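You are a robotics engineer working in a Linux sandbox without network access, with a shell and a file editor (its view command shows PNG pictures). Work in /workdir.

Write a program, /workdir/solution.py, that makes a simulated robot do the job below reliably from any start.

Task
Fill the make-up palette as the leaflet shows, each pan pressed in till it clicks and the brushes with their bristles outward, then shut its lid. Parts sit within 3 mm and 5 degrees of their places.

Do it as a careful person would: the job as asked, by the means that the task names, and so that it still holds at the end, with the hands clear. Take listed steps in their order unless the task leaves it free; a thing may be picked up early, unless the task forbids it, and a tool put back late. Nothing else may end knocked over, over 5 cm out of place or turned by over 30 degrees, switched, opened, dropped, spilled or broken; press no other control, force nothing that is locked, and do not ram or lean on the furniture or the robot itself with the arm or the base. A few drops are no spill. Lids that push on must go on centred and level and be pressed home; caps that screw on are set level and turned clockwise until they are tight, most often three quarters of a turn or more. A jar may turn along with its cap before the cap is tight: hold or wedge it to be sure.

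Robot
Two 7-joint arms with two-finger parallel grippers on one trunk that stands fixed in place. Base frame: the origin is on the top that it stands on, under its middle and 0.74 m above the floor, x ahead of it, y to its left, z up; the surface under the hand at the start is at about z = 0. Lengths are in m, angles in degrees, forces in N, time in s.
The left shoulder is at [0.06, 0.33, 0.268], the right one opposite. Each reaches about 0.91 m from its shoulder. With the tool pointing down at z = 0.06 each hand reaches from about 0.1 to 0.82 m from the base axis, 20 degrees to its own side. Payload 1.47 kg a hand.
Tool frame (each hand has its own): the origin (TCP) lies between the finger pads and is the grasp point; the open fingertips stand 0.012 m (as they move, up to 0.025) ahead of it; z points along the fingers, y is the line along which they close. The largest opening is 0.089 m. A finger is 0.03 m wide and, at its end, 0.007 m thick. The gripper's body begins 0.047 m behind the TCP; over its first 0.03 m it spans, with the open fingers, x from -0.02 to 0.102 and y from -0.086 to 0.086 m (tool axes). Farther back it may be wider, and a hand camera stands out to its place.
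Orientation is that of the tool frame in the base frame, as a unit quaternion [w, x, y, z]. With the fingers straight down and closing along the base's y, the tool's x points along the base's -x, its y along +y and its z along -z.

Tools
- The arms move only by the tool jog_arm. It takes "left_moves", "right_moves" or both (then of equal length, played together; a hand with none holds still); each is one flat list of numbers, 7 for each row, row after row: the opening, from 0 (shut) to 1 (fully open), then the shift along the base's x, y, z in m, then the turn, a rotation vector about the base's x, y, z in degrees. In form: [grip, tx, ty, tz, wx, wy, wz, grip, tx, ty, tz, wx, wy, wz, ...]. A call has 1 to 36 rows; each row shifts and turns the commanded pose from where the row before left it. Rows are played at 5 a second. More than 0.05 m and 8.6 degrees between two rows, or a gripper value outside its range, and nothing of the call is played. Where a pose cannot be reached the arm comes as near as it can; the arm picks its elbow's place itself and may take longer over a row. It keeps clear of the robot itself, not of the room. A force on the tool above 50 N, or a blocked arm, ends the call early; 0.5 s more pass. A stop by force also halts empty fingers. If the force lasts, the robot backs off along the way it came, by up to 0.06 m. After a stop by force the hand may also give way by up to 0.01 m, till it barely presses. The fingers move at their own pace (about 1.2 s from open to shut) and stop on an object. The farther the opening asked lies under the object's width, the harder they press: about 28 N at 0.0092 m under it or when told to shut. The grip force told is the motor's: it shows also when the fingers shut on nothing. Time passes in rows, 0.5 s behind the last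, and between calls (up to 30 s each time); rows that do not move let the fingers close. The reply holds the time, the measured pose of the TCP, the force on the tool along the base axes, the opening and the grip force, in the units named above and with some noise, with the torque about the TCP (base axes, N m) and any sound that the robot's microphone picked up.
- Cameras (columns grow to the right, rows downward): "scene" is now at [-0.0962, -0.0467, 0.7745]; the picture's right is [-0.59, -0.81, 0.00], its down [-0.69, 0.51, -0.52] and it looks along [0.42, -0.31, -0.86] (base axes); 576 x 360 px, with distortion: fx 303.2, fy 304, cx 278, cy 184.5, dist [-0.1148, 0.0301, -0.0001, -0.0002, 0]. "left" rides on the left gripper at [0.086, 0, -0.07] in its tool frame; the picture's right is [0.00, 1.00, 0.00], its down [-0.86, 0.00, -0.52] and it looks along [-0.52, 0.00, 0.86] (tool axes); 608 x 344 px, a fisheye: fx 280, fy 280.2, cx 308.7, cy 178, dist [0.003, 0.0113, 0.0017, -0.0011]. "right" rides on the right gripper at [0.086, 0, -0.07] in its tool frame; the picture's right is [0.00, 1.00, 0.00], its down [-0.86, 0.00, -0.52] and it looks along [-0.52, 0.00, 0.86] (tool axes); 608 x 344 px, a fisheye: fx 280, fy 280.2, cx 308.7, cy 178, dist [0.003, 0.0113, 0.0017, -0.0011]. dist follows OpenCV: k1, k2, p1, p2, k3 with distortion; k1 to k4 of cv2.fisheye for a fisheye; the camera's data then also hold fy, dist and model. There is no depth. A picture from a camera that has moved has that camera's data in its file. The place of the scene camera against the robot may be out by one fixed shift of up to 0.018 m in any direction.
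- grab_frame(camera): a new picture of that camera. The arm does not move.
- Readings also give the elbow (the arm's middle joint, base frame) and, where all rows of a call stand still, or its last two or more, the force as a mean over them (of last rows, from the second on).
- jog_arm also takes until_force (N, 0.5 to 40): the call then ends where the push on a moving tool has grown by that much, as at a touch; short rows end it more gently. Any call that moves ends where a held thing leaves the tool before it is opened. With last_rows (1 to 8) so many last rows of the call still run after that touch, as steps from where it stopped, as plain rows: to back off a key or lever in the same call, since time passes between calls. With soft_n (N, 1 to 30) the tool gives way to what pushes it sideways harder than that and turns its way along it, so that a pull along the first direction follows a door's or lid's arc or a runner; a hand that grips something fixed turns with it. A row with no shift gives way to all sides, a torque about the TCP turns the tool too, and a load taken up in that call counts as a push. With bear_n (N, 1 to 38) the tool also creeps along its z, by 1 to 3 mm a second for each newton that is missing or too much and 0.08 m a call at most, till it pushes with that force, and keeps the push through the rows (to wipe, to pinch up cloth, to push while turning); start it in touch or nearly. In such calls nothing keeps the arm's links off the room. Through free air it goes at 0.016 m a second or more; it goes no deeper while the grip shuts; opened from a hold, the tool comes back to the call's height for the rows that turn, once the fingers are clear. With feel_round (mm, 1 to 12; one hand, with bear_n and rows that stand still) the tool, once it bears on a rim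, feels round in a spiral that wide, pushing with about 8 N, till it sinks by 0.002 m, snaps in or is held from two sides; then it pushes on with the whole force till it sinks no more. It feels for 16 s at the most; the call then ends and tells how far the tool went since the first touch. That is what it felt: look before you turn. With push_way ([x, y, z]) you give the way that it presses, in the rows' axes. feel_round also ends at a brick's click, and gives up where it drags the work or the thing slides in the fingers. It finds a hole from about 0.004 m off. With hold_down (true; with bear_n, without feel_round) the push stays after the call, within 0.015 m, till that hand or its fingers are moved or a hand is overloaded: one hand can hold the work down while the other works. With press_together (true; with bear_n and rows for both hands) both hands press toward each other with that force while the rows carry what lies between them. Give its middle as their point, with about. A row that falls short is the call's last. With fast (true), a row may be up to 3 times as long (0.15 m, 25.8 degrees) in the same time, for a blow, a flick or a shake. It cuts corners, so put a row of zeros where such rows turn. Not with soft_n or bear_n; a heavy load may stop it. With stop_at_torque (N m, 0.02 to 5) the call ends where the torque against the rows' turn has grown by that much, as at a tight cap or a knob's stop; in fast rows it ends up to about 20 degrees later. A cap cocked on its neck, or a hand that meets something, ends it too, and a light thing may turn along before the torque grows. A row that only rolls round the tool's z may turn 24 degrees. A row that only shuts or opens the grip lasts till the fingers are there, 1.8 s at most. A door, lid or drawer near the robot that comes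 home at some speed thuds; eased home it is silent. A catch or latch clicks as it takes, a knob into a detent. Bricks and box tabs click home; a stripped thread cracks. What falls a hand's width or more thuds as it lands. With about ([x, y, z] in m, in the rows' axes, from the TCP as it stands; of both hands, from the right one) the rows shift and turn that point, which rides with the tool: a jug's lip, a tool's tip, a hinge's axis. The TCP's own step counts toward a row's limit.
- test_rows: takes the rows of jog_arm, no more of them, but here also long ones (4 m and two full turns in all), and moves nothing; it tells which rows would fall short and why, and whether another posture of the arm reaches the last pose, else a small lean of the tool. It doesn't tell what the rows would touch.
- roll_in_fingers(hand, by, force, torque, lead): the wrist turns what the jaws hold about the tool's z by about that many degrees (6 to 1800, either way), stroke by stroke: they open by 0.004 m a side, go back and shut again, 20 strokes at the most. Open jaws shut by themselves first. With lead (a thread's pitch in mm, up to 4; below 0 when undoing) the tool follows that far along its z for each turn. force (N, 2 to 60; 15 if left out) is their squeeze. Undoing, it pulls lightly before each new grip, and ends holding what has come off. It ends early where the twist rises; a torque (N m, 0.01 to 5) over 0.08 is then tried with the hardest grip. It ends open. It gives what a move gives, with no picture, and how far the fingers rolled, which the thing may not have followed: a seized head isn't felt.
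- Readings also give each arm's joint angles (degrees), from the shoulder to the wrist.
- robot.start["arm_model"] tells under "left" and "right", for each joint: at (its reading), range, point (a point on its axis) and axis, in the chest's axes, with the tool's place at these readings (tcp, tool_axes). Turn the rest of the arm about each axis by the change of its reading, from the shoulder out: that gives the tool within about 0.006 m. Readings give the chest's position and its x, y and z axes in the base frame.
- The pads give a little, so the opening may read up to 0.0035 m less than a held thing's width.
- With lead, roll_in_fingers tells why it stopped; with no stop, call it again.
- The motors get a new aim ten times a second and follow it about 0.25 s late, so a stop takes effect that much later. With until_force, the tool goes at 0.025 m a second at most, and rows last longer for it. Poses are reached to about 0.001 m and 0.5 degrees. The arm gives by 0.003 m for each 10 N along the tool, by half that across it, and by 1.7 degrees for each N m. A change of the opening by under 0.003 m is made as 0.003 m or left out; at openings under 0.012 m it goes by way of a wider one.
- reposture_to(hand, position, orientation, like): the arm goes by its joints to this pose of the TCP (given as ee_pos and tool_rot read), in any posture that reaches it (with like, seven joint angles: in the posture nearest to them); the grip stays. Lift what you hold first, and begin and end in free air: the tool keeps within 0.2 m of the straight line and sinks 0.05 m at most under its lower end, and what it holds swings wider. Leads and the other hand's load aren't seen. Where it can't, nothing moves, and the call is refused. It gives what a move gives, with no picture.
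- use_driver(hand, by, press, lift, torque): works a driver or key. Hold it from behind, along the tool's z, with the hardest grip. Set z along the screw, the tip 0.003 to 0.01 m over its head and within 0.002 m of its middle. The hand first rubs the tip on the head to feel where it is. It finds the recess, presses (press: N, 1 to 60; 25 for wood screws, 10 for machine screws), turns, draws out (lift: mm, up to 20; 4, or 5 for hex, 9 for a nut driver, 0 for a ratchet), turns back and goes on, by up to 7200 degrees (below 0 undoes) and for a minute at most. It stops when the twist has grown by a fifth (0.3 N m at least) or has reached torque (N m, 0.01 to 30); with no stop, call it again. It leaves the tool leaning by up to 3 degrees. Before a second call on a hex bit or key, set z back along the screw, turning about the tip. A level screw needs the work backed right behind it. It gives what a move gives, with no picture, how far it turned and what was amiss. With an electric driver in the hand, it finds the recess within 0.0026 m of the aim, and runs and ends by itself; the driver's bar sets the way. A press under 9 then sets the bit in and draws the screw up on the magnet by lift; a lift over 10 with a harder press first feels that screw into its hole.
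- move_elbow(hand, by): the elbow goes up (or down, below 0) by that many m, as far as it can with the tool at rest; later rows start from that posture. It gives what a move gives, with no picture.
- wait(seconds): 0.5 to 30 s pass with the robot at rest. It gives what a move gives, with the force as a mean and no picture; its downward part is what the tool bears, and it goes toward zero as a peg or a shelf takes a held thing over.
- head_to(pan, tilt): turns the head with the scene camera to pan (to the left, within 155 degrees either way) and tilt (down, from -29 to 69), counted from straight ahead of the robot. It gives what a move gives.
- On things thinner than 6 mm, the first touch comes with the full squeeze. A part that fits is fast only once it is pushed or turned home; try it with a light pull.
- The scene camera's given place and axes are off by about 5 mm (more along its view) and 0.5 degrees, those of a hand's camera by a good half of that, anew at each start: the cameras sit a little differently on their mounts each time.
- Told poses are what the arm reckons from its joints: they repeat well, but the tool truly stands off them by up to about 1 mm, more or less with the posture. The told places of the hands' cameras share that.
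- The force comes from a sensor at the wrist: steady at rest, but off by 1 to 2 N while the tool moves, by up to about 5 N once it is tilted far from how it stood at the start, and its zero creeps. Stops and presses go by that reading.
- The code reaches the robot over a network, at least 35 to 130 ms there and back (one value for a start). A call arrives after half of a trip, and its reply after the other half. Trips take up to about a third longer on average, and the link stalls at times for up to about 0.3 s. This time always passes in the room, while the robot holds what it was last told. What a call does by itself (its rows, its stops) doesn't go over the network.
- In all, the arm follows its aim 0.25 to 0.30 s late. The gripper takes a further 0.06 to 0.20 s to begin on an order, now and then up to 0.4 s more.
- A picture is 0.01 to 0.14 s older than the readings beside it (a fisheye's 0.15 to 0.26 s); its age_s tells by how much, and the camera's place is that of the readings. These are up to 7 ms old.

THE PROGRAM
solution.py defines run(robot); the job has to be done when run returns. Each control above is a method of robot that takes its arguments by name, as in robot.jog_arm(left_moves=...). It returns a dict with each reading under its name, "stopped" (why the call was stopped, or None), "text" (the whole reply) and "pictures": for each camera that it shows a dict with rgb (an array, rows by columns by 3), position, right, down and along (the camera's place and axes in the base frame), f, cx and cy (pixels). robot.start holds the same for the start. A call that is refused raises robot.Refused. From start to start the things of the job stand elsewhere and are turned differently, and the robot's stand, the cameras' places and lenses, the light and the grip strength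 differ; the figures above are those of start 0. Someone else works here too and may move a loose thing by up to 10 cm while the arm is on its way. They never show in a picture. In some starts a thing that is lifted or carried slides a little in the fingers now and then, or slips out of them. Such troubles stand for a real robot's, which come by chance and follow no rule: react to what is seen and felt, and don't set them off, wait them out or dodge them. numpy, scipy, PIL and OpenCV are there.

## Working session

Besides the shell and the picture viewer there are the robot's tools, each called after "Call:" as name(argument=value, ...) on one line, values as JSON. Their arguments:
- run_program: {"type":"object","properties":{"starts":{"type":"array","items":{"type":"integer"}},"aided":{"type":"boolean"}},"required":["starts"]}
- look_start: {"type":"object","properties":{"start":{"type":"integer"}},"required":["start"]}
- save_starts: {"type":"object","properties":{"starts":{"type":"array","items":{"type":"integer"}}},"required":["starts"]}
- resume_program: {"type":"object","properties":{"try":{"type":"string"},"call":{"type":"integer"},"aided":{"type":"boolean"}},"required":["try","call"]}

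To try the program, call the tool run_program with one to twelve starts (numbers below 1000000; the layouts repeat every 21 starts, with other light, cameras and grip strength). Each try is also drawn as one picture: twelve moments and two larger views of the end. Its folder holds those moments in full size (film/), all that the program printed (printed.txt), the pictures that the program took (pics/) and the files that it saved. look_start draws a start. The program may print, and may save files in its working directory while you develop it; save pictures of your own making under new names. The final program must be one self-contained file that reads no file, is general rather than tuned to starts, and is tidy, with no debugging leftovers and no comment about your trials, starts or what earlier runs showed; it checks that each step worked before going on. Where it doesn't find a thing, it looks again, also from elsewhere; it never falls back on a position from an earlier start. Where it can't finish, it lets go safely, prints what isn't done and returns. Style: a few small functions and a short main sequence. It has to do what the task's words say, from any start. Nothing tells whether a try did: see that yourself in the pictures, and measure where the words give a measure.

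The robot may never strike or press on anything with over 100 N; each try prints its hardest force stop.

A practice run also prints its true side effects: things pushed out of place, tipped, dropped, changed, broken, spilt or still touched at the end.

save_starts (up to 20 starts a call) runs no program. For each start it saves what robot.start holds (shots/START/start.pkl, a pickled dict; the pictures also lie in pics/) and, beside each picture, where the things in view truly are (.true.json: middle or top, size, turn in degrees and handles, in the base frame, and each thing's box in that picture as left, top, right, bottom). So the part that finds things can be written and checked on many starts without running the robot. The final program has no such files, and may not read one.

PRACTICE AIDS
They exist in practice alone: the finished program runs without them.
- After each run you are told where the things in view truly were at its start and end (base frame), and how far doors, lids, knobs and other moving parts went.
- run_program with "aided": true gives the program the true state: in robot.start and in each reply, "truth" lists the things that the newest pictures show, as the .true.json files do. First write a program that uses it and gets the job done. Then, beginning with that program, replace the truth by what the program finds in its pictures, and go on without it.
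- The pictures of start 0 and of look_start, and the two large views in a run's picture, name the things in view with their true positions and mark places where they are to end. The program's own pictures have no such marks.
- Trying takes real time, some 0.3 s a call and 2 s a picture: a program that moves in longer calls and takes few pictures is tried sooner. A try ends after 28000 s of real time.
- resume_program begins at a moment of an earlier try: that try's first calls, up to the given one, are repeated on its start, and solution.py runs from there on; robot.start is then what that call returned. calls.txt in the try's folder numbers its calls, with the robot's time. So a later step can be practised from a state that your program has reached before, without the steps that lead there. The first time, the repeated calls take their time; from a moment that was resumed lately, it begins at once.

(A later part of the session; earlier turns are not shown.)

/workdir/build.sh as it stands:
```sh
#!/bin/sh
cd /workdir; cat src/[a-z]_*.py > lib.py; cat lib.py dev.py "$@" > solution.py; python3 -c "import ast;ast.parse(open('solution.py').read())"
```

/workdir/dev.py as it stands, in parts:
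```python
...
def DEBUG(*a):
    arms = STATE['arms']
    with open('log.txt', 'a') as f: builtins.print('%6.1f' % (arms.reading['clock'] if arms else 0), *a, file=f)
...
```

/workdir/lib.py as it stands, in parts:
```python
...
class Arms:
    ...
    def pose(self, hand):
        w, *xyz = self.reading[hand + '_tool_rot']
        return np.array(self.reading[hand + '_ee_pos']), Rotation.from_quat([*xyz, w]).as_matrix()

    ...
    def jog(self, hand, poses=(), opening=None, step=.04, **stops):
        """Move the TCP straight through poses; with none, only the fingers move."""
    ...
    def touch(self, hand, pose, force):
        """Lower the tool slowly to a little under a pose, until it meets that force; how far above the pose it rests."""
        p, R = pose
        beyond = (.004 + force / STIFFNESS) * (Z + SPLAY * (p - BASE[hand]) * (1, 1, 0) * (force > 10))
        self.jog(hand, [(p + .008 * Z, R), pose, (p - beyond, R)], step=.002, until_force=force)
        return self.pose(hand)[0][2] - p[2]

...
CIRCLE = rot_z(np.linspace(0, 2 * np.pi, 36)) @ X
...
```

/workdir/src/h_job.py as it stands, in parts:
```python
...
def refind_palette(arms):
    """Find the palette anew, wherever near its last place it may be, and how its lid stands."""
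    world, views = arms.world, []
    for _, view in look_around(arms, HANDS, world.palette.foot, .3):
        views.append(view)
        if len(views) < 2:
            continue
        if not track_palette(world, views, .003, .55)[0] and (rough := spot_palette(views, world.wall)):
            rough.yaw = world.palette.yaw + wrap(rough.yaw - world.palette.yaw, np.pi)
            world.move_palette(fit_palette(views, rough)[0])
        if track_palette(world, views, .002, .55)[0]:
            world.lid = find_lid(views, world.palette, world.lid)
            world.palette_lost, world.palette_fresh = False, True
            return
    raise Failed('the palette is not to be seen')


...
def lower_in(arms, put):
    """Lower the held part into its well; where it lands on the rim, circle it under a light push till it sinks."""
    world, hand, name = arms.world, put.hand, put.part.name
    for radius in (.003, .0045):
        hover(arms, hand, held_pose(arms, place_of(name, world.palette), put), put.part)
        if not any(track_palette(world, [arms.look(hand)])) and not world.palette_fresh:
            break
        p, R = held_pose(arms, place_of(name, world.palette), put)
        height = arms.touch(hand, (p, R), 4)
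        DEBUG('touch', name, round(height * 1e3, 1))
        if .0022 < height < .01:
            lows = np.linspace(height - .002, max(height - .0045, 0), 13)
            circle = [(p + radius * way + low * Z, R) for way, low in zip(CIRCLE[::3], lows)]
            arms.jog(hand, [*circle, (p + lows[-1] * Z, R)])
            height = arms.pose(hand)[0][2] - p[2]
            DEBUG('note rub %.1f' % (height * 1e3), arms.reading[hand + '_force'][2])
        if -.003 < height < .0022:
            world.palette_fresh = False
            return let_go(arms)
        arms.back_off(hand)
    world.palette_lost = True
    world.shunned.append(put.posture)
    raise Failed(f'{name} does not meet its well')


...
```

```bash
cd /workdir && python3 - <<'E'
p='/workdir/src/h_job.py'; s=open(p).read()
old=s[s.index("        height = arms.touch(hand, (p, R), 4)\n        DEBUG('touch'"):s.index("            world.palette_fresh = False\n")]
new='''        landed = height = arms.touch(hand, (p, R), 4)
        DEBUG('touch', name, round(height * 1e3, 1))
        if .0022 < landed < .01:
            lows = np.linspace(landed - .002, max(landed - .0045, 0), 13)
            circle = [(p + radius * way + low * Z, R) for way, low in zip(CIRCLE[::3], lows)]
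            arms.jog(hand, [*circle, (p + lows[-1] * Z, R)])
            height = arms.pose(hand)[0][2] - p[2]
            DEBUG('note rub %.1f' % (height * 1e3), arms.reading[hand + '_force'][2])
        if -.003 < height < max(.0022, landed - .002):
'''
s=s.replace(old,new); open(p,'w').write(s)
E
./build.sh; (python3 t40.py 0 1 2 3 4 5 6 7 8 9 > o1.txt &  python3 t40.py 10 11 12 13 14 15 16 17 18 19 > o2.txt; wait); cat o1.txt o2.txt | sed -E 's/ n[0-9]+ c/ c/g; s/\]([RL]-?[0-9]+\/[0-9]+ c[0-2]\.[0-9])/]/g'
```

```text
0 T36/15 copp[aside R-29/315 c2.9]; plum[aside L-29/300 c1.8]; frosR45/180 c4.3
1 T102/70 plumR45/180 c4.1; fros[drag fro left 55 [0.   0.05]]L45/90 c3.7; moss[aside R45/330 c3.3]; lago[aside L65/270 c4.3]; popp[aside L-29/150 c1.8]; whit[aside R14/0 c2.0]
2 T32/14 copp[aside L-29/180 c1.8]; coco[aside R55/330 c3.0]
3 T18/7 peta[aside R55/285 c3.6]; mossR45/180 c4.0
4 T28/10 plumR45/0 c4.1; peta[lid 86][aside R0/180 c0.7][lid 140]; lagoR29/0 c4.6; pink[lid 86][aside R0/0 c1.0][lid 140]
5 T21/13 cham[aside R55/225 c4.4]; plum[aside R-29/135 c2.6]; pinkR-14/0 c4.1
6 T23/4 whit[lid 86][aside L45/180 c2.8][lid 140]
7 T15/5 whit[aside R0/180 c6.2]
8 T106/45 cham[lid 86][aside L0/270 c0.9][lid 140]; giltR45/0 c4.8; copp[aside R65/195 c4.9]; plum[aside R-29/300 c4.1]; fros[lid 86][aside R-29/0 c2.1][lid 140]; moss[aside R65/45 c4.1]; lago[aside L14/270 c4.3]; navyL45/180 c4.1; pink[lid 72][aside L0/0 c0.2][lid 140]
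9 T65/24 cham[lid 86][aside R55/14 c4.7][lid 140]; copp[aside R-29/0 c2.2]; peta[lid 86][aside R-29/270 c2.3][lid 140]; fros[lid 86][aside R0/270 c0.4][lid 140]; lago[lid 86][aside R65/165 c5.0][lid 140]; whit[lid 86][drag whi right 29 [ 0.04 -0.03]][aside R29/0 c2.1][lid 140]
10 T71/37 peta[lid 86][aside R29/29 c2.4][lid 140]; moss[drag mos right 55 [0.05 0.  ]]R45/180 c4.4; whit[aside R0/0 c3.5]
11 T22/9 gilt[lid 86][aside R-14/90 c1.1][lid 140]; coco[lid 86][aside R0/90 c1.1][lid 140]; lago[aside R-14/29 c1.7]; navy[aside R45/239 c4.0]
12 T16/9 coppR45/180 c3.8; peta[aside R65/90 c3.9]
13 T21/13 lago[aside R55/300 c3.5]
14 T17/10 lago[lid 86][aside R-14/270 c1.4][lid 140]; pink[lid 72][aside R29/180 c1.9][lid 140]; whit[drag whi right 45 [0.04 0.02]]
15 T25/14 gilt[lid 86][aside L45/270 c2.6][lid 140]; plum[aside R45/45 c3.1]
16 T30/20 petaR45/210 c4.0; moss[aside R65/300 c3.6]; navy[aside L-29/150 c3.2]
17 T30/11 fros[lid 86][aside R29/270 c1.5][lid 140]; slat[drag pal right 0 [ 0.03 -0.01]]L45/180 c4.0; pink[aside L-14/0 c1.4]
18 T38/12 lago[aside R55/14 c3.9]
19 T34/19 copp[aside R55/150 c3.5]; lago[aside L55/195 c3.3]
```

Call:
run_program(starts=[31,21,23,24,26,28], aided=true)

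```text
start 31: the program ran to its end; ended at 990 s after 497 calls; force stops 0; side effects: none; picture: runs/035_start31/film.png
truly, at the start (base frame, m): make-up palette middle [0.235, -0.159, 0.007], turned -87.0 degrees; pink eye brush middle [0.126, 0.04, 0.005], turned 178.0 degrees; white eye brush middle [0.257, -0.458, 0.005], turned -44.0 degrees; champagne eye shadow pan middle [0.262, -0.364, 0.006], turned 133.0 degrees; gilt eye shadow pan middle [0.134, 0.109, 0.006], turned 130.0 degrees; copper eye shadow pan middle [0.369, -0.366, 0.006], turned 132.0 degrees; cocoa eye shadow pan middle [0.221, 0.096, 0.006], turned 176.0 degrees; plum eye shadow pan middle [0.309, 0.018, 0.006], turned 83.0 degrees; frost eye shadow pan middle [0.188, -0.374, 0.006], turned -88.0 degrees; slate eye shadow pan middle [0.339, 0.102, 0.006], turned 70.0 degrees; lagoon eye shadow pan middle [0.084, -0.09, 0.006], turned -70.0 degrees; navy eye shadow pan middle [0.431, 0.185, 0.006], turned 8.0 degrees; petal blush pan middle [0.366, -0.266, 0.006], turned -90.0 degrees; poppy blush pan middle [0.002, -0.108, 0.006], turned -45.0 degrees; leaflet middle [0.544, -0.174, 0.133], turned -96.0 degrees; make-up palette lid middle [0.365, -0.152, 0.052], turned to 140.0 degrees (shut 0.0, open 140.0)
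truly, at the end (base frame, m): make-up palette middle [0.247, -0.167, 0.007], turned -82.0 degrees; pink eye brush middle [0.239, -0.111, 0.013], turned 98.0 degrees; white eye brush middle [0.254, -0.223, 0.013], turned -82.0 degrees; champagne eye shadow pan middle [0.274, -0.065, 0.014], turned -172.0 degrees; gilt eye shadow pan middle [0.279, -0.1, 0.014], turned 98.0 degrees; copper eye shadow pan middle [0.283, -0.135, 0.014], turned -172.0 degrees; cocoa eye shadow pan middle [0.288, -0.17, 0.014], turned 98.0 degrees; plum eye shadow pan middle [0.293, -0.205, 0.014], turned 97.0 degrees; frost eye shadow pan middle [0.195, -0.075, 0.014], turned 8.0 degrees; slate eye shadow pan middle [0.199, -0.11, 0.014], turned 8.0 degrees; moss eye shadow pan middle [0.204, -0.146, 0.014], turned 8.0 degrees; lagoon eye shadow pan middle [0.209, -0.181, 0.014], turned 8.0 degrees; navy eye shadow pan middle [0.214, -0.216, 0.014], turned -82.0 degrees; petal blush pan middle [0.299, -0.252, 0.014], turned -116.0 degrees; poppy blush pan middle [0.22, -0.263, 0.014], turned 67.0 degrees; grey tier bar middle [0.205, 0.6, 0.009], turned -90.0 degrees
truly, parts that move: make-up palette lid turns from 0 (shut) to 140 (open) degrees: 140 at the start, -0 to 140 on the way, -0 at the end
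3 mishaps; The palette is filled and shut.
real 1602 cpu 233 MB 296 clock 989.9 pics 79

start 21: the program ran to its end; ended at 852 s after 466 calls; force stops 0; side effects: none; picture: runs/035_start21/film.png
truly, at the start (base frame, m): make-up palette middle [0.279, -0.269, 0.007], turned -84.0 degrees; pink eye brush middle [0.391, -0.011, 0.005], turned -121.0 degrees; white eye brush middle [0.328, -0.606, 0.005], turned 36.0 degrees; champagne eye shadow pan middle [0.343, -0.495, 0.006], turned 13.0 degrees; gilt eye shadow pan middle [0.041, -0.136, 0.006], turned -178.0 degrees; copper eye shadow pan middle [0.162, -0.374, 0.006], turned -166.0 degrees; cocoa eye shadow pan middle [0.167, 0.064, 0.006], turned 139.0 degrees; plum eye shadow pan middle [0.283, 0.048, 0.006], turned 149.0 degrees; frost eye shadow pan middle [0.05, -0.451, 0.006], turned -108.0 degrees; slate eye shadow pan middle [0.389, -0.102, 0.006], turned 6.0 degrees; moss eye shadow pan middle [0.411, -0.532, 0.006], turned -177.0 degrees; lagoon eye shadow pan middle [0.22, -0.524, 0.006], turned 28.0 degrees; navy eye shadow pan middle [0.11, -0.191, 0.006], turned 138.0 degrees; petal blush pan middle [0.141, -0.597, 0.006], turned -133.0 degrees; poppy blush pan middle [0.144, -0.003, 0.006], turned -153.0 degrees; make-up palette lid middle [0.408, -0.256, 0.052], turned to 140.0 degrees (shut 0.0, open 140.0)
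truly, at the end (base frame, m): make-up palette middle [0.296, -0.256, 0.007], turned -82.0 degrees; pink eye brush middle [0.287, -0.199, 0.013], turned 98.0 degrees; white eye brush middle [0.303, -0.312, 0.013], turned -82.0 degrees; champagne eye shadow pan middle [0.322, -0.154, 0.014], turned 98.0 degrees; gilt eye shadow pan middle [0.327, -0.189, 0.014], turned -82.0 degrees; copper eye shadow pan middle [0.331, -0.224, 0.014], turned -172.0 degrees; cocoa eye shadow pan middle [0.336, -0.259, 0.014], turned 98.0 degrees; plum eye shadow pan middle [0.341, -0.295, 0.014], turned -172.0 degrees; frost eye shadow pan middle [0.242, -0.165, 0.014], turned 8.0 degrees; slate eye shadow pan middle [0.247, -0.2, 0.014], turned 8.0 degrees; moss eye shadow pan middle [0.252, -0.235, 0.014], turned -82.0 degrees; lagoon eye shadow pan middle [0.257, -0.27, 0.014], turned 98.0 degrees; navy eye shadow pan middle [0.262, -0.306, 0.014], turned 98.0 degrees; petal blush pan middle [0.348, -0.341, 0.014], turned 11.0 degrees; poppy blush pan middle [0.269, -0.352, 0.014], turned -145.0 degrees; violet tester lipstick middle [0.221, 0.656, 0.043], turned -90.0 degrees
truly, parts that move: make-up palette lid turns from 0 (shut) to 140 (open) degrees: 140 at the start, -0 to 140 on the way, -0 at the end
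2 mishaps; The palette is filled and shut.
real 1268 cpu 66 MB 296 clock 852.4 pics 77

start 23: the program ran to its end; ended at 774 s after 429 calls; force stops 0; side effects: none; picture: runs/035_start23/film.png
truly, at the start (base frame, m): make-up palette middle [0.251, -0.084, 0.007], turned -88.0 degrees; pink eye brush middle [0.352, 0.127, 0.005], turned 170.0 degrees; white eye brush middle [0.283, -0.338, 0.005], turned 107.0 degrees; champagne eye shadow pan middle [0.451, -0.417, 0.006], turned -34.0 degrees; gilt eye shadow pan middle [0.014, 0.127, 0.006], turned 166.0 degrees; copper eye shadow pan middle [0.082, -0.202, 0.006], turned 39.0 degrees; cocoa eye shadow pan middle [0.126, 0.251, 0.006], turned -32.0 degrees; plum eye shadow pan middle [0.138, 0.096, 0.006], turned 62.0 degrees; frost eye shadow pan middle [0.402, -0.23, 0.006], turned -9.0 degrees; slate eye shadow pan middle [0.061, -0.111, 0.006], turned 0.0 degrees; moss eye shadow pan middle [0.293, -0.434, 0.006], turned 9.0 degrees; lagoon eye shadow pan middle [0.382, -0.398, 0.006], turned 95.0 degrees; navy eye shadow pan middle [0.508, 0.092, 0.006], turned 155.0 degrees; petal blush pan middle [0.186, -0.379, 0.006], turned 114.0 degrees; poppy blush pan middle [0.308, 0.222, 0.006], turned 25.0 degrees; leaflet middle [0.601, -0.184, 0.133], turned -94.0 degrees
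truly, at the end (base frame, m): make-up palette middle [0.247, -0.085, 0.007], turned -89.0 degrees; pink eye brush middle [0.245, -0.028, 0.013], turned 91.0 degrees; white eye brush middle [0.248, -0.144, 0.013], turned -89.0 degrees; champagne eye shadow pan middle [0.285, 0.013, 0.014], turned 91.0 degrees; gilt eye shadow pan middle [0.286, -0.022, 0.014], turned 91.0 degrees; copper eye shadow pan middle [0.287, -0.058, 0.014], turned 91.0 degrees; cocoa eye shadow pan middle [0.287, -0.093, 0.014], turned -89.0 degrees; plum eye shadow pan middle [0.288, -0.129, 0.014], turned 1.0 degrees; frost eye shadow pan middle [0.205, 0.012, 0.014], turned 92.0 degrees; slate eye shadow pan middle [0.206, -0.024, 0.014], turned 91.0 degrees; moss eye shadow pan middle [0.207, -0.059, 0.014], turned 1.0 degrees; lagoon eye shadow pan middle [0.207, -0.095, 0.014], turned 91.0 degrees; navy eye shadow pan middle [0.208, -0.13, 0.014], turned -179.0 degrees; petal blush pan middle [0.289, -0.176, 0.014], turned 55.0 degrees; poppy blush pan middle [0.209, -0.177, 0.014], turned -154.0 degrees; lipstick stand plinth middle [0.381, 0.647, 0.01], turned -90.0 degrees
truly, parts that move: make-up palette lid turns from 0 (shut) to 140 (open) degrees: 140 at the start, -0 to 140 on the way, -0 at the end
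0 mishaps; The palette is filled and shut.
real 1182 cpu 77 MB 296 clock 773.8 pics 68

start 24: the program ran to its end; ended at 977 s after 560 calls; force stops 0; side effects: none; picture: runs/035_start24/film.png
truly, at the start (base frame, m): make-up palette middle [0.254, -0.156, 0.007], turned -93.0 degrees; pink eye brush middle [0.001, 0.172, 0.005], turned 28.0 degrees; white eye brush middle [0.148, -0.199, 0.005], turned 78.0 degrees; champagne eye shadow pan middle [0.36, -0.331, 0.006], turned 103.0 degrees; gilt eye shadow pan middle [0.213, 0.117, 0.006], turned -1.0 degrees; copper eye shadow pan middle [0.403, -0.423, 0.006], turned 62.0 degrees; cocoa eye shadow pan middle [0.373, 0.048, 0.006], turned 155.0 degrees; plum eye shadow pan middle [0.268, 0.116, 0.006], turned 147.0 degrees; frost eye shadow pan middle [0.271, -0.394, 0.006], turned 98.0 degrees; slate eye shadow pan middle [0.157, 0.054, 0.006], turned 137.0 degrees; moss eye shadow pan middle [0.157, -0.395, 0.006], turned 164.0 degrees; lagoon eye shadow pan middle [0.198, -0.338, 0.006], turned -175.0 degrees; navy eye shadow pan middle [0.271, 0.006, 0.006], turned 37.0 degrees; petal blush pan middle [0.316, -0.504, 0.006], turned 165.0 degrees; poppy blush pan middle [0.1, -0.023, 0.006], turned -175.0 degrees; leaflet middle [0.547, -0.208, 0.133], turned -88.0 degrees
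truly, at the end (base frame, m): make-up palette middle [0.279, -0.158, 0.007], turned -92.0 degrees; pink eye brush middle [0.28, -0.1, 0.013], turned 88.0 degrees; white eye brush middle [0.277, -0.214, 0.013], turned -92.0 degrees; champagne eye shadow pan middle [0.322, -0.061, 0.014], turned 88.0 degrees; gilt eye shadow pan middle [0.321, -0.096, 0.014], turned -92.0 degrees; copper eye shadow pan middle [0.319, -0.132, 0.014], turned 88.0 degrees; cocoa eye shadow pan middle [0.318, -0.167, 0.014], turned -2.0 degrees; plum eye shadow pan middle [0.317, -0.203, 0.014], turned 88.0 degrees; frost eye shadow pan middle [0.242, -0.058, 0.014], turned -92.0 degrees; slate eye shadow pan middle [0.241, -0.094, 0.014], turned 88.0 degrees; moss eye shadow pan middle [0.239, -0.129, 0.014], turned -92.0 degrees; lagoon eye shadow pan middle [0.238, -0.165, 0.014], turned 178.0 degrees; navy eye shadow pan middle [0.237, -0.2, 0.014], turned -2.0 degrees; petal blush pan middle [0.315, -0.25, 0.014], turned -138.0 degrees; poppy blush pan middle [0.235, -0.247, 0.014], turned -117.0 degrees; violet tester lipstick middle [0.221, 0.806, 0.043], turned -90.0 degrees
truly, parts that move: make-up palette lid turns from 0 (shut) to 140 (open) degrees: 140 at the start, -0 to 140 on the way, -0 at the end
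3 mishaps; The palette is filled and shut.
real 1410 cpu 68 MB 296 clock 977.2 pics 91

start 26: the program ran to its end; ended at 751 s after 419 calls; force stops 0; side effects: none; picture: runs/035_start26/film.png
truly, at the start (base frame, m): make-up palette middle [0.265, -0.439, 0.007], turned -105.0 degrees; pink eye brush middle [0.315, -0.081, 0.005], turned 24.0 degrees; white eye brush middle [0.086, -0.561, 0.005], turned -87.0 degrees; champagne eye shadow pan middle [0.259, -0.749, 0.006], turned -128.0 degrees; gilt eye shadow pan middle [0.298, -0.269, 0.006], turned 109.0 degrees; copper eye shadow pan middle [0.024, -0.633, 0.006], turned -53.0 degrees; cocoa eye shadow pan middle [0.483, -0.11, 0.006], turned -156.0 degrees; plum eye shadow pan middle [0.146, -0.26, 0.006], turned 85.0 degrees; frost eye shadow pan middle [0.398, -0.654, 0.006], turned 170.0 degrees; slate eye shadow pan middle [0.207, -0.212, 0.006], turned -158.0 degrees; moss eye shadow pan middle [-0.005, -0.515, 0.006], turned -12.0 degrees; lagoon eye shadow pan middle [0.34, -0.62, 0.006], turned -109.0 degrees; navy eye shadow pan middle [0.111, -0.078, 0.006], turned 89.0 degrees; petal blush pan middle [0.095, -0.687, 0.006], turned 109.0 degrees; poppy blush pan middle [0.327, -0.182, 0.006], turned 110.0 degrees; header card middle [0.401, 0.075, 0.104], turned -90.0 degrees
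truly, at the end (base frame, m): make-up palette middle [0.271, -0.424, 0.007], turned -108.0 degrees; pink eye brush middle [0.288, -0.369, 0.013], turned 72.0 degrees; white eye brush middle [0.252, -0.48, 0.013], turned -108.0 degrees; champagne eye shadow pan middle [0.338, -0.343, 0.014], turned 162.0 degrees; gilt eye shadow pan middle [0.327, -0.377, 0.014], turned 72.0 degrees; copper eye shadow pan middle [0.317, -0.411, 0.014], turned -18.0 degrees; cocoa eye shadow pan middle [0.306, -0.444, 0.014], turned 73.0 degrees; plum eye shadow pan middle [0.295, -0.478, 0.014], turned 72.0 degrees; frost eye shadow pan middle [0.262, -0.319, 0.014], turned -107.0 degrees; slate eye shadow pan middle [0.251, -0.353, 0.014], turned 162.0 degrees; moss eye shadow pan middle [0.241, -0.386, 0.014], turned 73.0 degrees; lagoon eye shadow pan middle [0.23, -0.42, 0.014], turned -18.0 degrees; petal blush pan middle [0.281, -0.523, 0.014], turned 151.0 degrees; poppy blush pan middle [0.205, -0.499, 0.014], turned 63.0 degrees; lipstick rack middle [0.299, 0.608, 0.008], turned -90.0 degrees
truly, parts that move: make-up palette lid turns from 0 (shut) to 140 (open) degrees: 140 at the start, -0 to 140 on the way, -0 at the end
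1 mishaps; The palette is filled and shut.
real 1179 cpu 60 MB 286 clock 751.2 pics 70

start 28: the program ran to its end; ended at 1051 s after 580 calls; force stops 0; side effects: none; picture: runs/035_start28/film.png
truly, at the start (base frame, m): make-up palette middle [0.271, -0.073, 0.007], turned -87.0 degrees; pink eye brush middle [0.384, 0.188, 0.005], turned -63.0 degrees; white eye brush middle [0.209, -0.323, 0.005], turned 112.0 degrees; champagne eye shadow pan middle [0.107, -0.109, 0.006], turned -20.0 degrees; gilt eye shadow pan middle [0.13, 0.031, 0.006], turned 131.0 degrees; copper eye shadow pan middle [0.488, -0.367, 0.006], turned 15.0 degrees; cocoa eye shadow pan middle [0.022, 0.086, 0.006], turned -27.0 degrees; plum eye shadow pan middle [0.378, 0.099, 0.006], turned 56.0 degrees; frost eye shadow pan middle [0.301, -0.267, 0.006], turned -161.0 degrees; slate eye shadow pan middle [0.157, 0.129, 0.006], turned 92.0 degrees; moss eye shadow pan middle [0.254, -0.407, 0.006], turned 145.0 degrees; lagoon eye shadow pan middle [0.365, -0.297, 0.006], turned -146.0 degrees; navy eye shadow pan middle [0.304, 0.155, 0.006], turned -28.0 degrees; petal blush pan middle [0.138, -0.175, 0.006], turned -172.0 degrees; poppy blush pan middle [0.054, 0.163, 0.006], turned -106.0 degrees; make-up palette lid middle [0.401, -0.065, 0.052], turned to 140.0 degrees (shut 0.0, open 140.0)
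truly, at the end (base frame, m): make-up palette middle [0.27, -0.092, 0.007], turned -86.0 degrees; pink eye brush middle [0.266, -0.035, 0.013], turned 94.0 degrees; white eye brush middle [0.274, -0.148, 0.013], turned -87.0 degrees; champagne eye shadow pan middle [0.304, 0.008, 0.014], turned 4.0 degrees; gilt eye shadow pan middle [0.306, -0.027, 0.014], turned 94.0 degrees; copper eye shadow pan middle [0.309, -0.062, 0.014], turned -176.0 degrees; cocoa eye shadow pan middle [0.311, -0.098, 0.014], turned -86.0 degrees; plum eye shadow pan middle [0.313, -0.133, 0.014], turned 4.0 degrees; frost eye shadow pan middle [0.224, 0.003, 0.014], turned -86.0 degrees; slate eye shadow pan middle [0.226, -0.032, 0.014], turned 4.0 degrees; moss eye shadow pan middle [0.229, -0.068, 0.014], turned 4.0 degrees; lagoon eye shadow pan middle [0.231, -0.103, 0.014], turned -86.0 degrees; navy eye shadow pan middle [0.233, -0.139, 0.014], turned -86.0 degrees; petal blush pan middle [0.316, -0.18, 0.014], turned -111.0 degrees; poppy blush pan middle [0.237, -0.186, 0.014], turned -104.0 degrees; grey tier bar middle [0.255, 0.65, 0.009], turned -90.0 degrees
truly, parts that move: make-up palette lid turns from 0 (shut) to 140 (open) degrees: 140 at the start, -0 to 140 on the way, -0 at the end
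4 mishaps; The palette is filled and shut.
real 1503 cpu 93 MB 296 clock 1050.6 pics 88
```

```bash
cd /workdir && cp -r src src_bak5 && ls && wc -l src/*.py && cat build.sh && cat dev.py
```

```text
boundary.pkl
brush.pkl
build.sh
carve.py
carved.pkl
carveshow.py
crop.py
data
dev.py
dev_run.py
dev_util.py
dump.py
f1.txt
f2.txt
fake.py
feas.py
feas2.py
feas3.py
ins.pkl
kin.py
kin0.py
lay.py
lg.sh
lib.py
mont.py
o1.txt
o2.txt
oldlib.py
ov.py
ovp.py
ovq.py
pics
probe_samples.pkl
runs
rw.py
shots
sm.py
sm.sh
solution.py
src
src_bak1
src_bak2
src_bak3
src_bak4
src_bak5
start0
t1.py
t10.py
t11.py
t12.py
t13.py
t14.py
t2.py
t20.py
t21.py
t22.py
t23.py
t24.py
t25.py
t26.py
t27.py
t28.py
t29.py
t3.py
t30.py
t31.py
t32.py
t33.py
t34.py
t35.py
t36.py
t37.py
t38.py
t39.py
t4.py
t40.py
t41.py
t42.py
t43.py
t44.py
t45.py
t46.py
t47.py
t48.py
t49.py
t5.py
t50.py
t51.py
t52.py
t53.py
t54.py
t55.py
t56.py
t57.py
t6.py
t60.py
t61.py
t62.py
t63.py
t64.py
t65.py
t66.py
t67.py
t68.py
t7.py
t70.py
t71.py
t72.py
t73.py
t74.py
t75.py
t76.py
t77.py
t78.py
t8.py
t9.py
trk.pkl
truth.py
util.py
vis0.py
x_feel.py
x_flip.py
x_hop.py
x_probe.py
x_res.py
x_settle.py
x_slip.py
x_walk.py
   47 src/a_head.py
  141 src/b_kin.py
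  246 src/c_world.py
  173 src/d_arm.py
   92 src/e_view.py
  138 src/f_find.py
  220 src/f_parts.py
  284 src/g_plan.py
  438 src/h_job.py
 1779 total
#!/bin/sh
cd /workdir; cat src/[a-z]_*.py > lib.py; cat lib.py dev.py "$@" > solution.py; python3 -c "import ast;ast.parse(open('solution.py').read())"


# ---- development wrapper: logs only
import pickle, time, traceback, builtins
STATE = {'arms': None, 'n': 0, 'truth': {}}
def DEBUG(*a):
    arms = STATE['arms']
    with open('log.txt', 'a') as f: builtins.print('%6.1f' % (arms.reading['clock'] if arms else 0), *a, file=f)
def print(*a):
    DEBUG('PRINT', *a); STATE.setdefault('prints', []).append(' '.join(map(str, a)))
    P = STATE['prints']
    if len(P) > STATE.get('max', 14) or STATE['arms'].reading['clock'] > 1900 or sum('nowhere' in p or 'no hand gets' in p for p in P) > 1: raise RuntimeError('dev abort')
def _extra(r):
    return {k: v for k, v in r.items() if not k.startswith(('left_', 'right_', 'chest', 'head', 'text', 'truth', 'pictures', 'clock', 'right joints', 'left joints', 'arm_model')) and v is not None and 'so far' not in k}
def _deg(q): return np.round(np.degrees(q)).astype(int).tolist()
def _things(T):
    out = {}
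    for t in T or []:
        n = t['name']
        if 'size' not in t: continue
        yaw = np.radians(t.get('yaw', 0)); foot = np.array([*t['centre'][:2], t['foot_top_z'][0]]); k = n.split()[0]
        if n == 'make-up palette': out['palette'] = Thing('palette', 'palette', foot, yaw)
        elif n.endswith('eye brush'): out[k + ' brush'] = Thing(k + ' brush', 'brush', foot, yaw)
        elif k in LEAFLET and n.endswith(' pan'): out[k] = Thing(k, LEAFLET[k][0], foot, yaw)
    return out
def ERR(thing):
    t = STATE['truth'].get(thing.name)
    if t is None: return 'no truth'
    period = {'square': np.pi / 2, 'round': 1e-6}.get(thing.shape, 2 * np.pi)
    return 'err %s %.1f' % (np.round((thing.foot - t.foot) * 1e3, 1), np.degrees(wrap(thing.yaw - t.yaw, period)))
_init = Arms.__init__
def _new_init(self, robot, world):
    _init(self, _Robot(robot), world); STATE['arms'] = self
class _Robot:
    def __init__(self, robot): self.r = robot
    def __getattr__(self, name):
        f = getattr(self.r, name)
        if name in ('Refused', 'start'): return f
        def g(**k):
            try:
                r = f(**k)
                if name == 'grab_frame': STATE['frame'] = r
                return r
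            except self.r.Refused as e:
                STATE['refusal'] = str(e); DEBUG('REFUSED', name, str(e)[:300]); raise
        return g
Arms.__init__ = _new_init
_look0 = Arms.look
def _look(self, camera):
    v = _look0(self, camera); r = STATE['frame']; STATE['n'] += 1
    STATE['truth'] = _things(r.get('truth')); STATE.setdefault('all', {}).update(STATE['truth'])
    who = traceback.extract_stack(limit=2)[0].name
    w = self.world
    pickle.dump((v.picture, {k: x for k, x in self.reading.items() if k not in ('pictures', 'truth', 'arm_model')}, r.get('truth'),
                 dict(mount=self.mount[camera], wall=w.wall, lid=w.lid, fitted=list(w.fitted), palette=w.palette and (w.palette.foot, w.palette.yaw),
                      screens=v.screens, parts={n: (t.foot, t.yaw) for n, t in w.parts.items()})), open('p%03d_%s_%s.pkl' % (STATE['n'], who, camera), 'wb'))
    DEBUG('look', STATE['n'], who, camera)
    return v
Arms.look = _look
_hop = Arms.hop
def _new_hop(self, hand, q):
    t0 = self.reading['clock']; res = 'exc'; pose = tool_pose(hand, q)
    try:
        res = _hop(self, hand, q); return res
    except Failed as e:
        res = str(e); raise
    finally:
        q1 = self.world.posture[hand]
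        if abs(q1 - q).max() > .2: DEBUG('  strayed to', _deg(q1), STATE.pop('refusal', ''))
        DEBUG('  hop', hand, _deg(q), np.round(pose[0], 3), 'dev', int(abs(np.degrees(q1 - q)).max()), 'T %.1f' % (self.reading['clock'] - t0), res, 'w', self.width(hand), _extra(self.reading) or '')
Arms.hop = _new_hop
_jog = Arms.jog
def _new_jog(self, hand, poses=(), opening=None, *a, **k):
    r = _jog(self, hand, poses, opening, *a, **k)
    DEBUG('  jog', hand, len(poses), opening and round(opening, 4), k, 'p', r[hand + '_ee_pos'], 'off', np.round((self.pose(hand)[0] - poses[-1][0]) * 1e3, 1) if len(poses) else '', 'F', r[hand + '_force'], 'w', r[hand + '_width'], _extra(r) or '')
    return r
Arms.jog = _new_jog
def _traced(name, after=None):
    f = globals().get(name)
    if f is None: return
    def g(*a, **k):
        r = f(*a, **k)
        if after: after(r, *a, **k)
        return r
    globals()[name] = g
def _after_survey(r, arms):
    w = arms.world; STATE['truth'] = STATE.get('all', {})
    DEBUG('survey wall', round(w.wall, 3), 'palette', ERR(w.palette), 'parts', len(w.parts), {n: ERR(p) for n, p in w.parts.items()}, 'mount', {h: np.round(m, 4).tolist() for h, m in arms.mount.items()})
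    pickle.dump((w.heights, w.wall), open('heights.pkl', 'wb'))
_traced('survey', _after_survey)
_traced('sight', lambda r, *a, **k: DEBUG('sight', r.name, np.round(r.foot, 4), ERR(r)))
_traced('fit_palette', lambda r, *a, **k: DEBUG('palette', np.round(r[0].foot, 4), round(np.degrees(r[0].yaw), 2), ERR(r[0]), 'all %.2f' % r[2], 'share %.2f' % r[1]))
_traced('locate', lambda r, *a, **k: r and DEBUG('stray', np.round(r.foot, 4), ERR(r), [t for t in STATE['frame'].get('truth') or [] if t['name'].startswith(r.name.split()[0] + ' ')][:1]))
_traced('find_lid', lambda r, *a, **k: DEBUG('lid is', round(np.degrees(r)), [t.get('now') for t in STATE['frame'].get('truth') or [] if t['name'].endswith('lid')]))
_clear = World.clearance
def _clearance(self, hand, Q, *a, **k):
    if len(Q) > 350: DEBUG('note big', len(Q), traceback.extract_stack(limit=3)[0].name)
    return _clear(self, hand, Q, *a, **k)
World.clearance = _clearance
_run = run
def run(robot):
    t0 = time.time()
    try:
        _run(robot)
    except Exception:
        DEBUG(traceback.format_exc()); builtins.print(traceback.format_exc()[-300:])
    P = STATE.get('prints', ['']); builtins.print(len(P) - 1, 'mishaps;', P[-1][:200])
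    import resource
    builtins.print('real', round(time.time() - t0), 'cpu', round(time.process_time()), 'MB', resource.getrusage(0).ru_maxrss // 1024, 'clock', STATE['arms'].reading['clock'], 'pics', STATE['n'])
```

```bash
cd /workdir && ls tries 2>/dev/null | tail -20; for r in 035_start31 035_start21 035_start23 035_start24 035_start26 035_start28; do echo == $r; python3 sm.py $r -q | grep '!' | cut -c1-200; done
```

```text
== 035_start31
428 frost R45 180 3.2 !right noway
524 moss None None note drag moss right [0.05 0. 0. ] [-0.81 0.09 -0.57] !right noway
560 moss None None note drag moss right [0.05 0. 0. ] [-0.81 0.09 -0.57] !right noway
887 white brush R15 180 2.0 t4.5 note rub 0.6 0.8 p-0.7/0 lid is 140 [140.0] lid right side 140 90 lid held 0.00 None [1.0 0.2 -0.7] lid is 92 [91.9] shut click [ 0.20 -0.17 0.02] !The palette is fill
== 035_start21
 !left noway
432 slate L0 180 0.5 !fingers did not get hold of slate T0 note found slate square err [-0.1 1.9 0. ] -3.0
737 white brush R0 180 1.5 t3.7 note rub 1.3 0.1 p0.5/0 lid is 140 [140.0] lid left side 140 90 lid held 0.00 None [-0.7 -0.9 -2.2] lid is 90 [90.4] shut click [ 0.25 -0.25 0.02] !The palette is fille
== 035_start23
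665 white brush L0 0 1.4 t-0.1 p-0.3/0 lid is 140 [140.0] lid left side 140 90 lid held 0.00 None [0.7 0.8 -1.0] lid is 91 [90.7] shut click [ 0.20 -0.08 0.02] !The palette is filled and shut.
== 035_start24
183 copper R0 0 1.8 !copper slipped out T14 note found copper square stray err [ 0.1 -0.1 2.5] 1.
564 lagoon L-15 180 1.9 s(3.6 0.9) !lagoon slipped out P(2.6 1.6 0.1 0.88) T0 note found lagoon square err [2.8 1.1 0. ] 0.7
623 lagoon L0 180 1.7 s(2.3 1.2) !lagoon slipped out T14 note found lagoon square stray err [1.6 2.3 3.4] -1.4
860 white brush L-15 180 1.5 s(1.4 3.) t-0.2 p-1.2/0 P(1.5 0.4 0.9 0.39) lid is 140 [140.0] lid right side 140 90 lid held 0.00 None [1.6 0.2 1.6] lid is 90 [90.2] shut click [ 0.23 -0.15 0.02] !The p
== 035_start26
657 white brush R0 180 1.5 !way of right arm is not clear
663 white brush R15 0 1.7 t0.9 p-0.6/0 lid is 140 [140.0] lid right side 140 90 lid held 0.00 None [0.0 -0.4 -1.8] lid is 92 [91.8] shut click [ 0.20 -0.47 0.02] !The palette is filled and shut.
== 035_start28
212 copper R-15 180 2.2 t3.6 note rub 2.9 7.1 t4.7 note rub 3.0 6.5 !copper does not meet its well lid is 140 [140.0]
320 cocoa R-15 0 2.5 !fingers did not get hold of cocoa T0 note found cocoa square err [0.3 0.1 0. ] -0.0
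574 moss L-15 180 2.0 !way of left arm is not clear
732 poppy R15 150 1.6 t3.1 note rub 3.0 7.2 t3.2 note rub 3.0 6.5 !poppy does not meet its well lid is 140 [140.0]
949 white brush R0 180 1.7 P(-2.1 -1.6 1.2 0.40) t2.8 note rub -0.2 -1.3 p-0.6/0 lid is 140 [140.0] lid right side 140 90 lid held 0.00 None [-1.9 -0.5 -3.5] lid is 91 [91.1] shut click [ 0.22 -0.09 0
```

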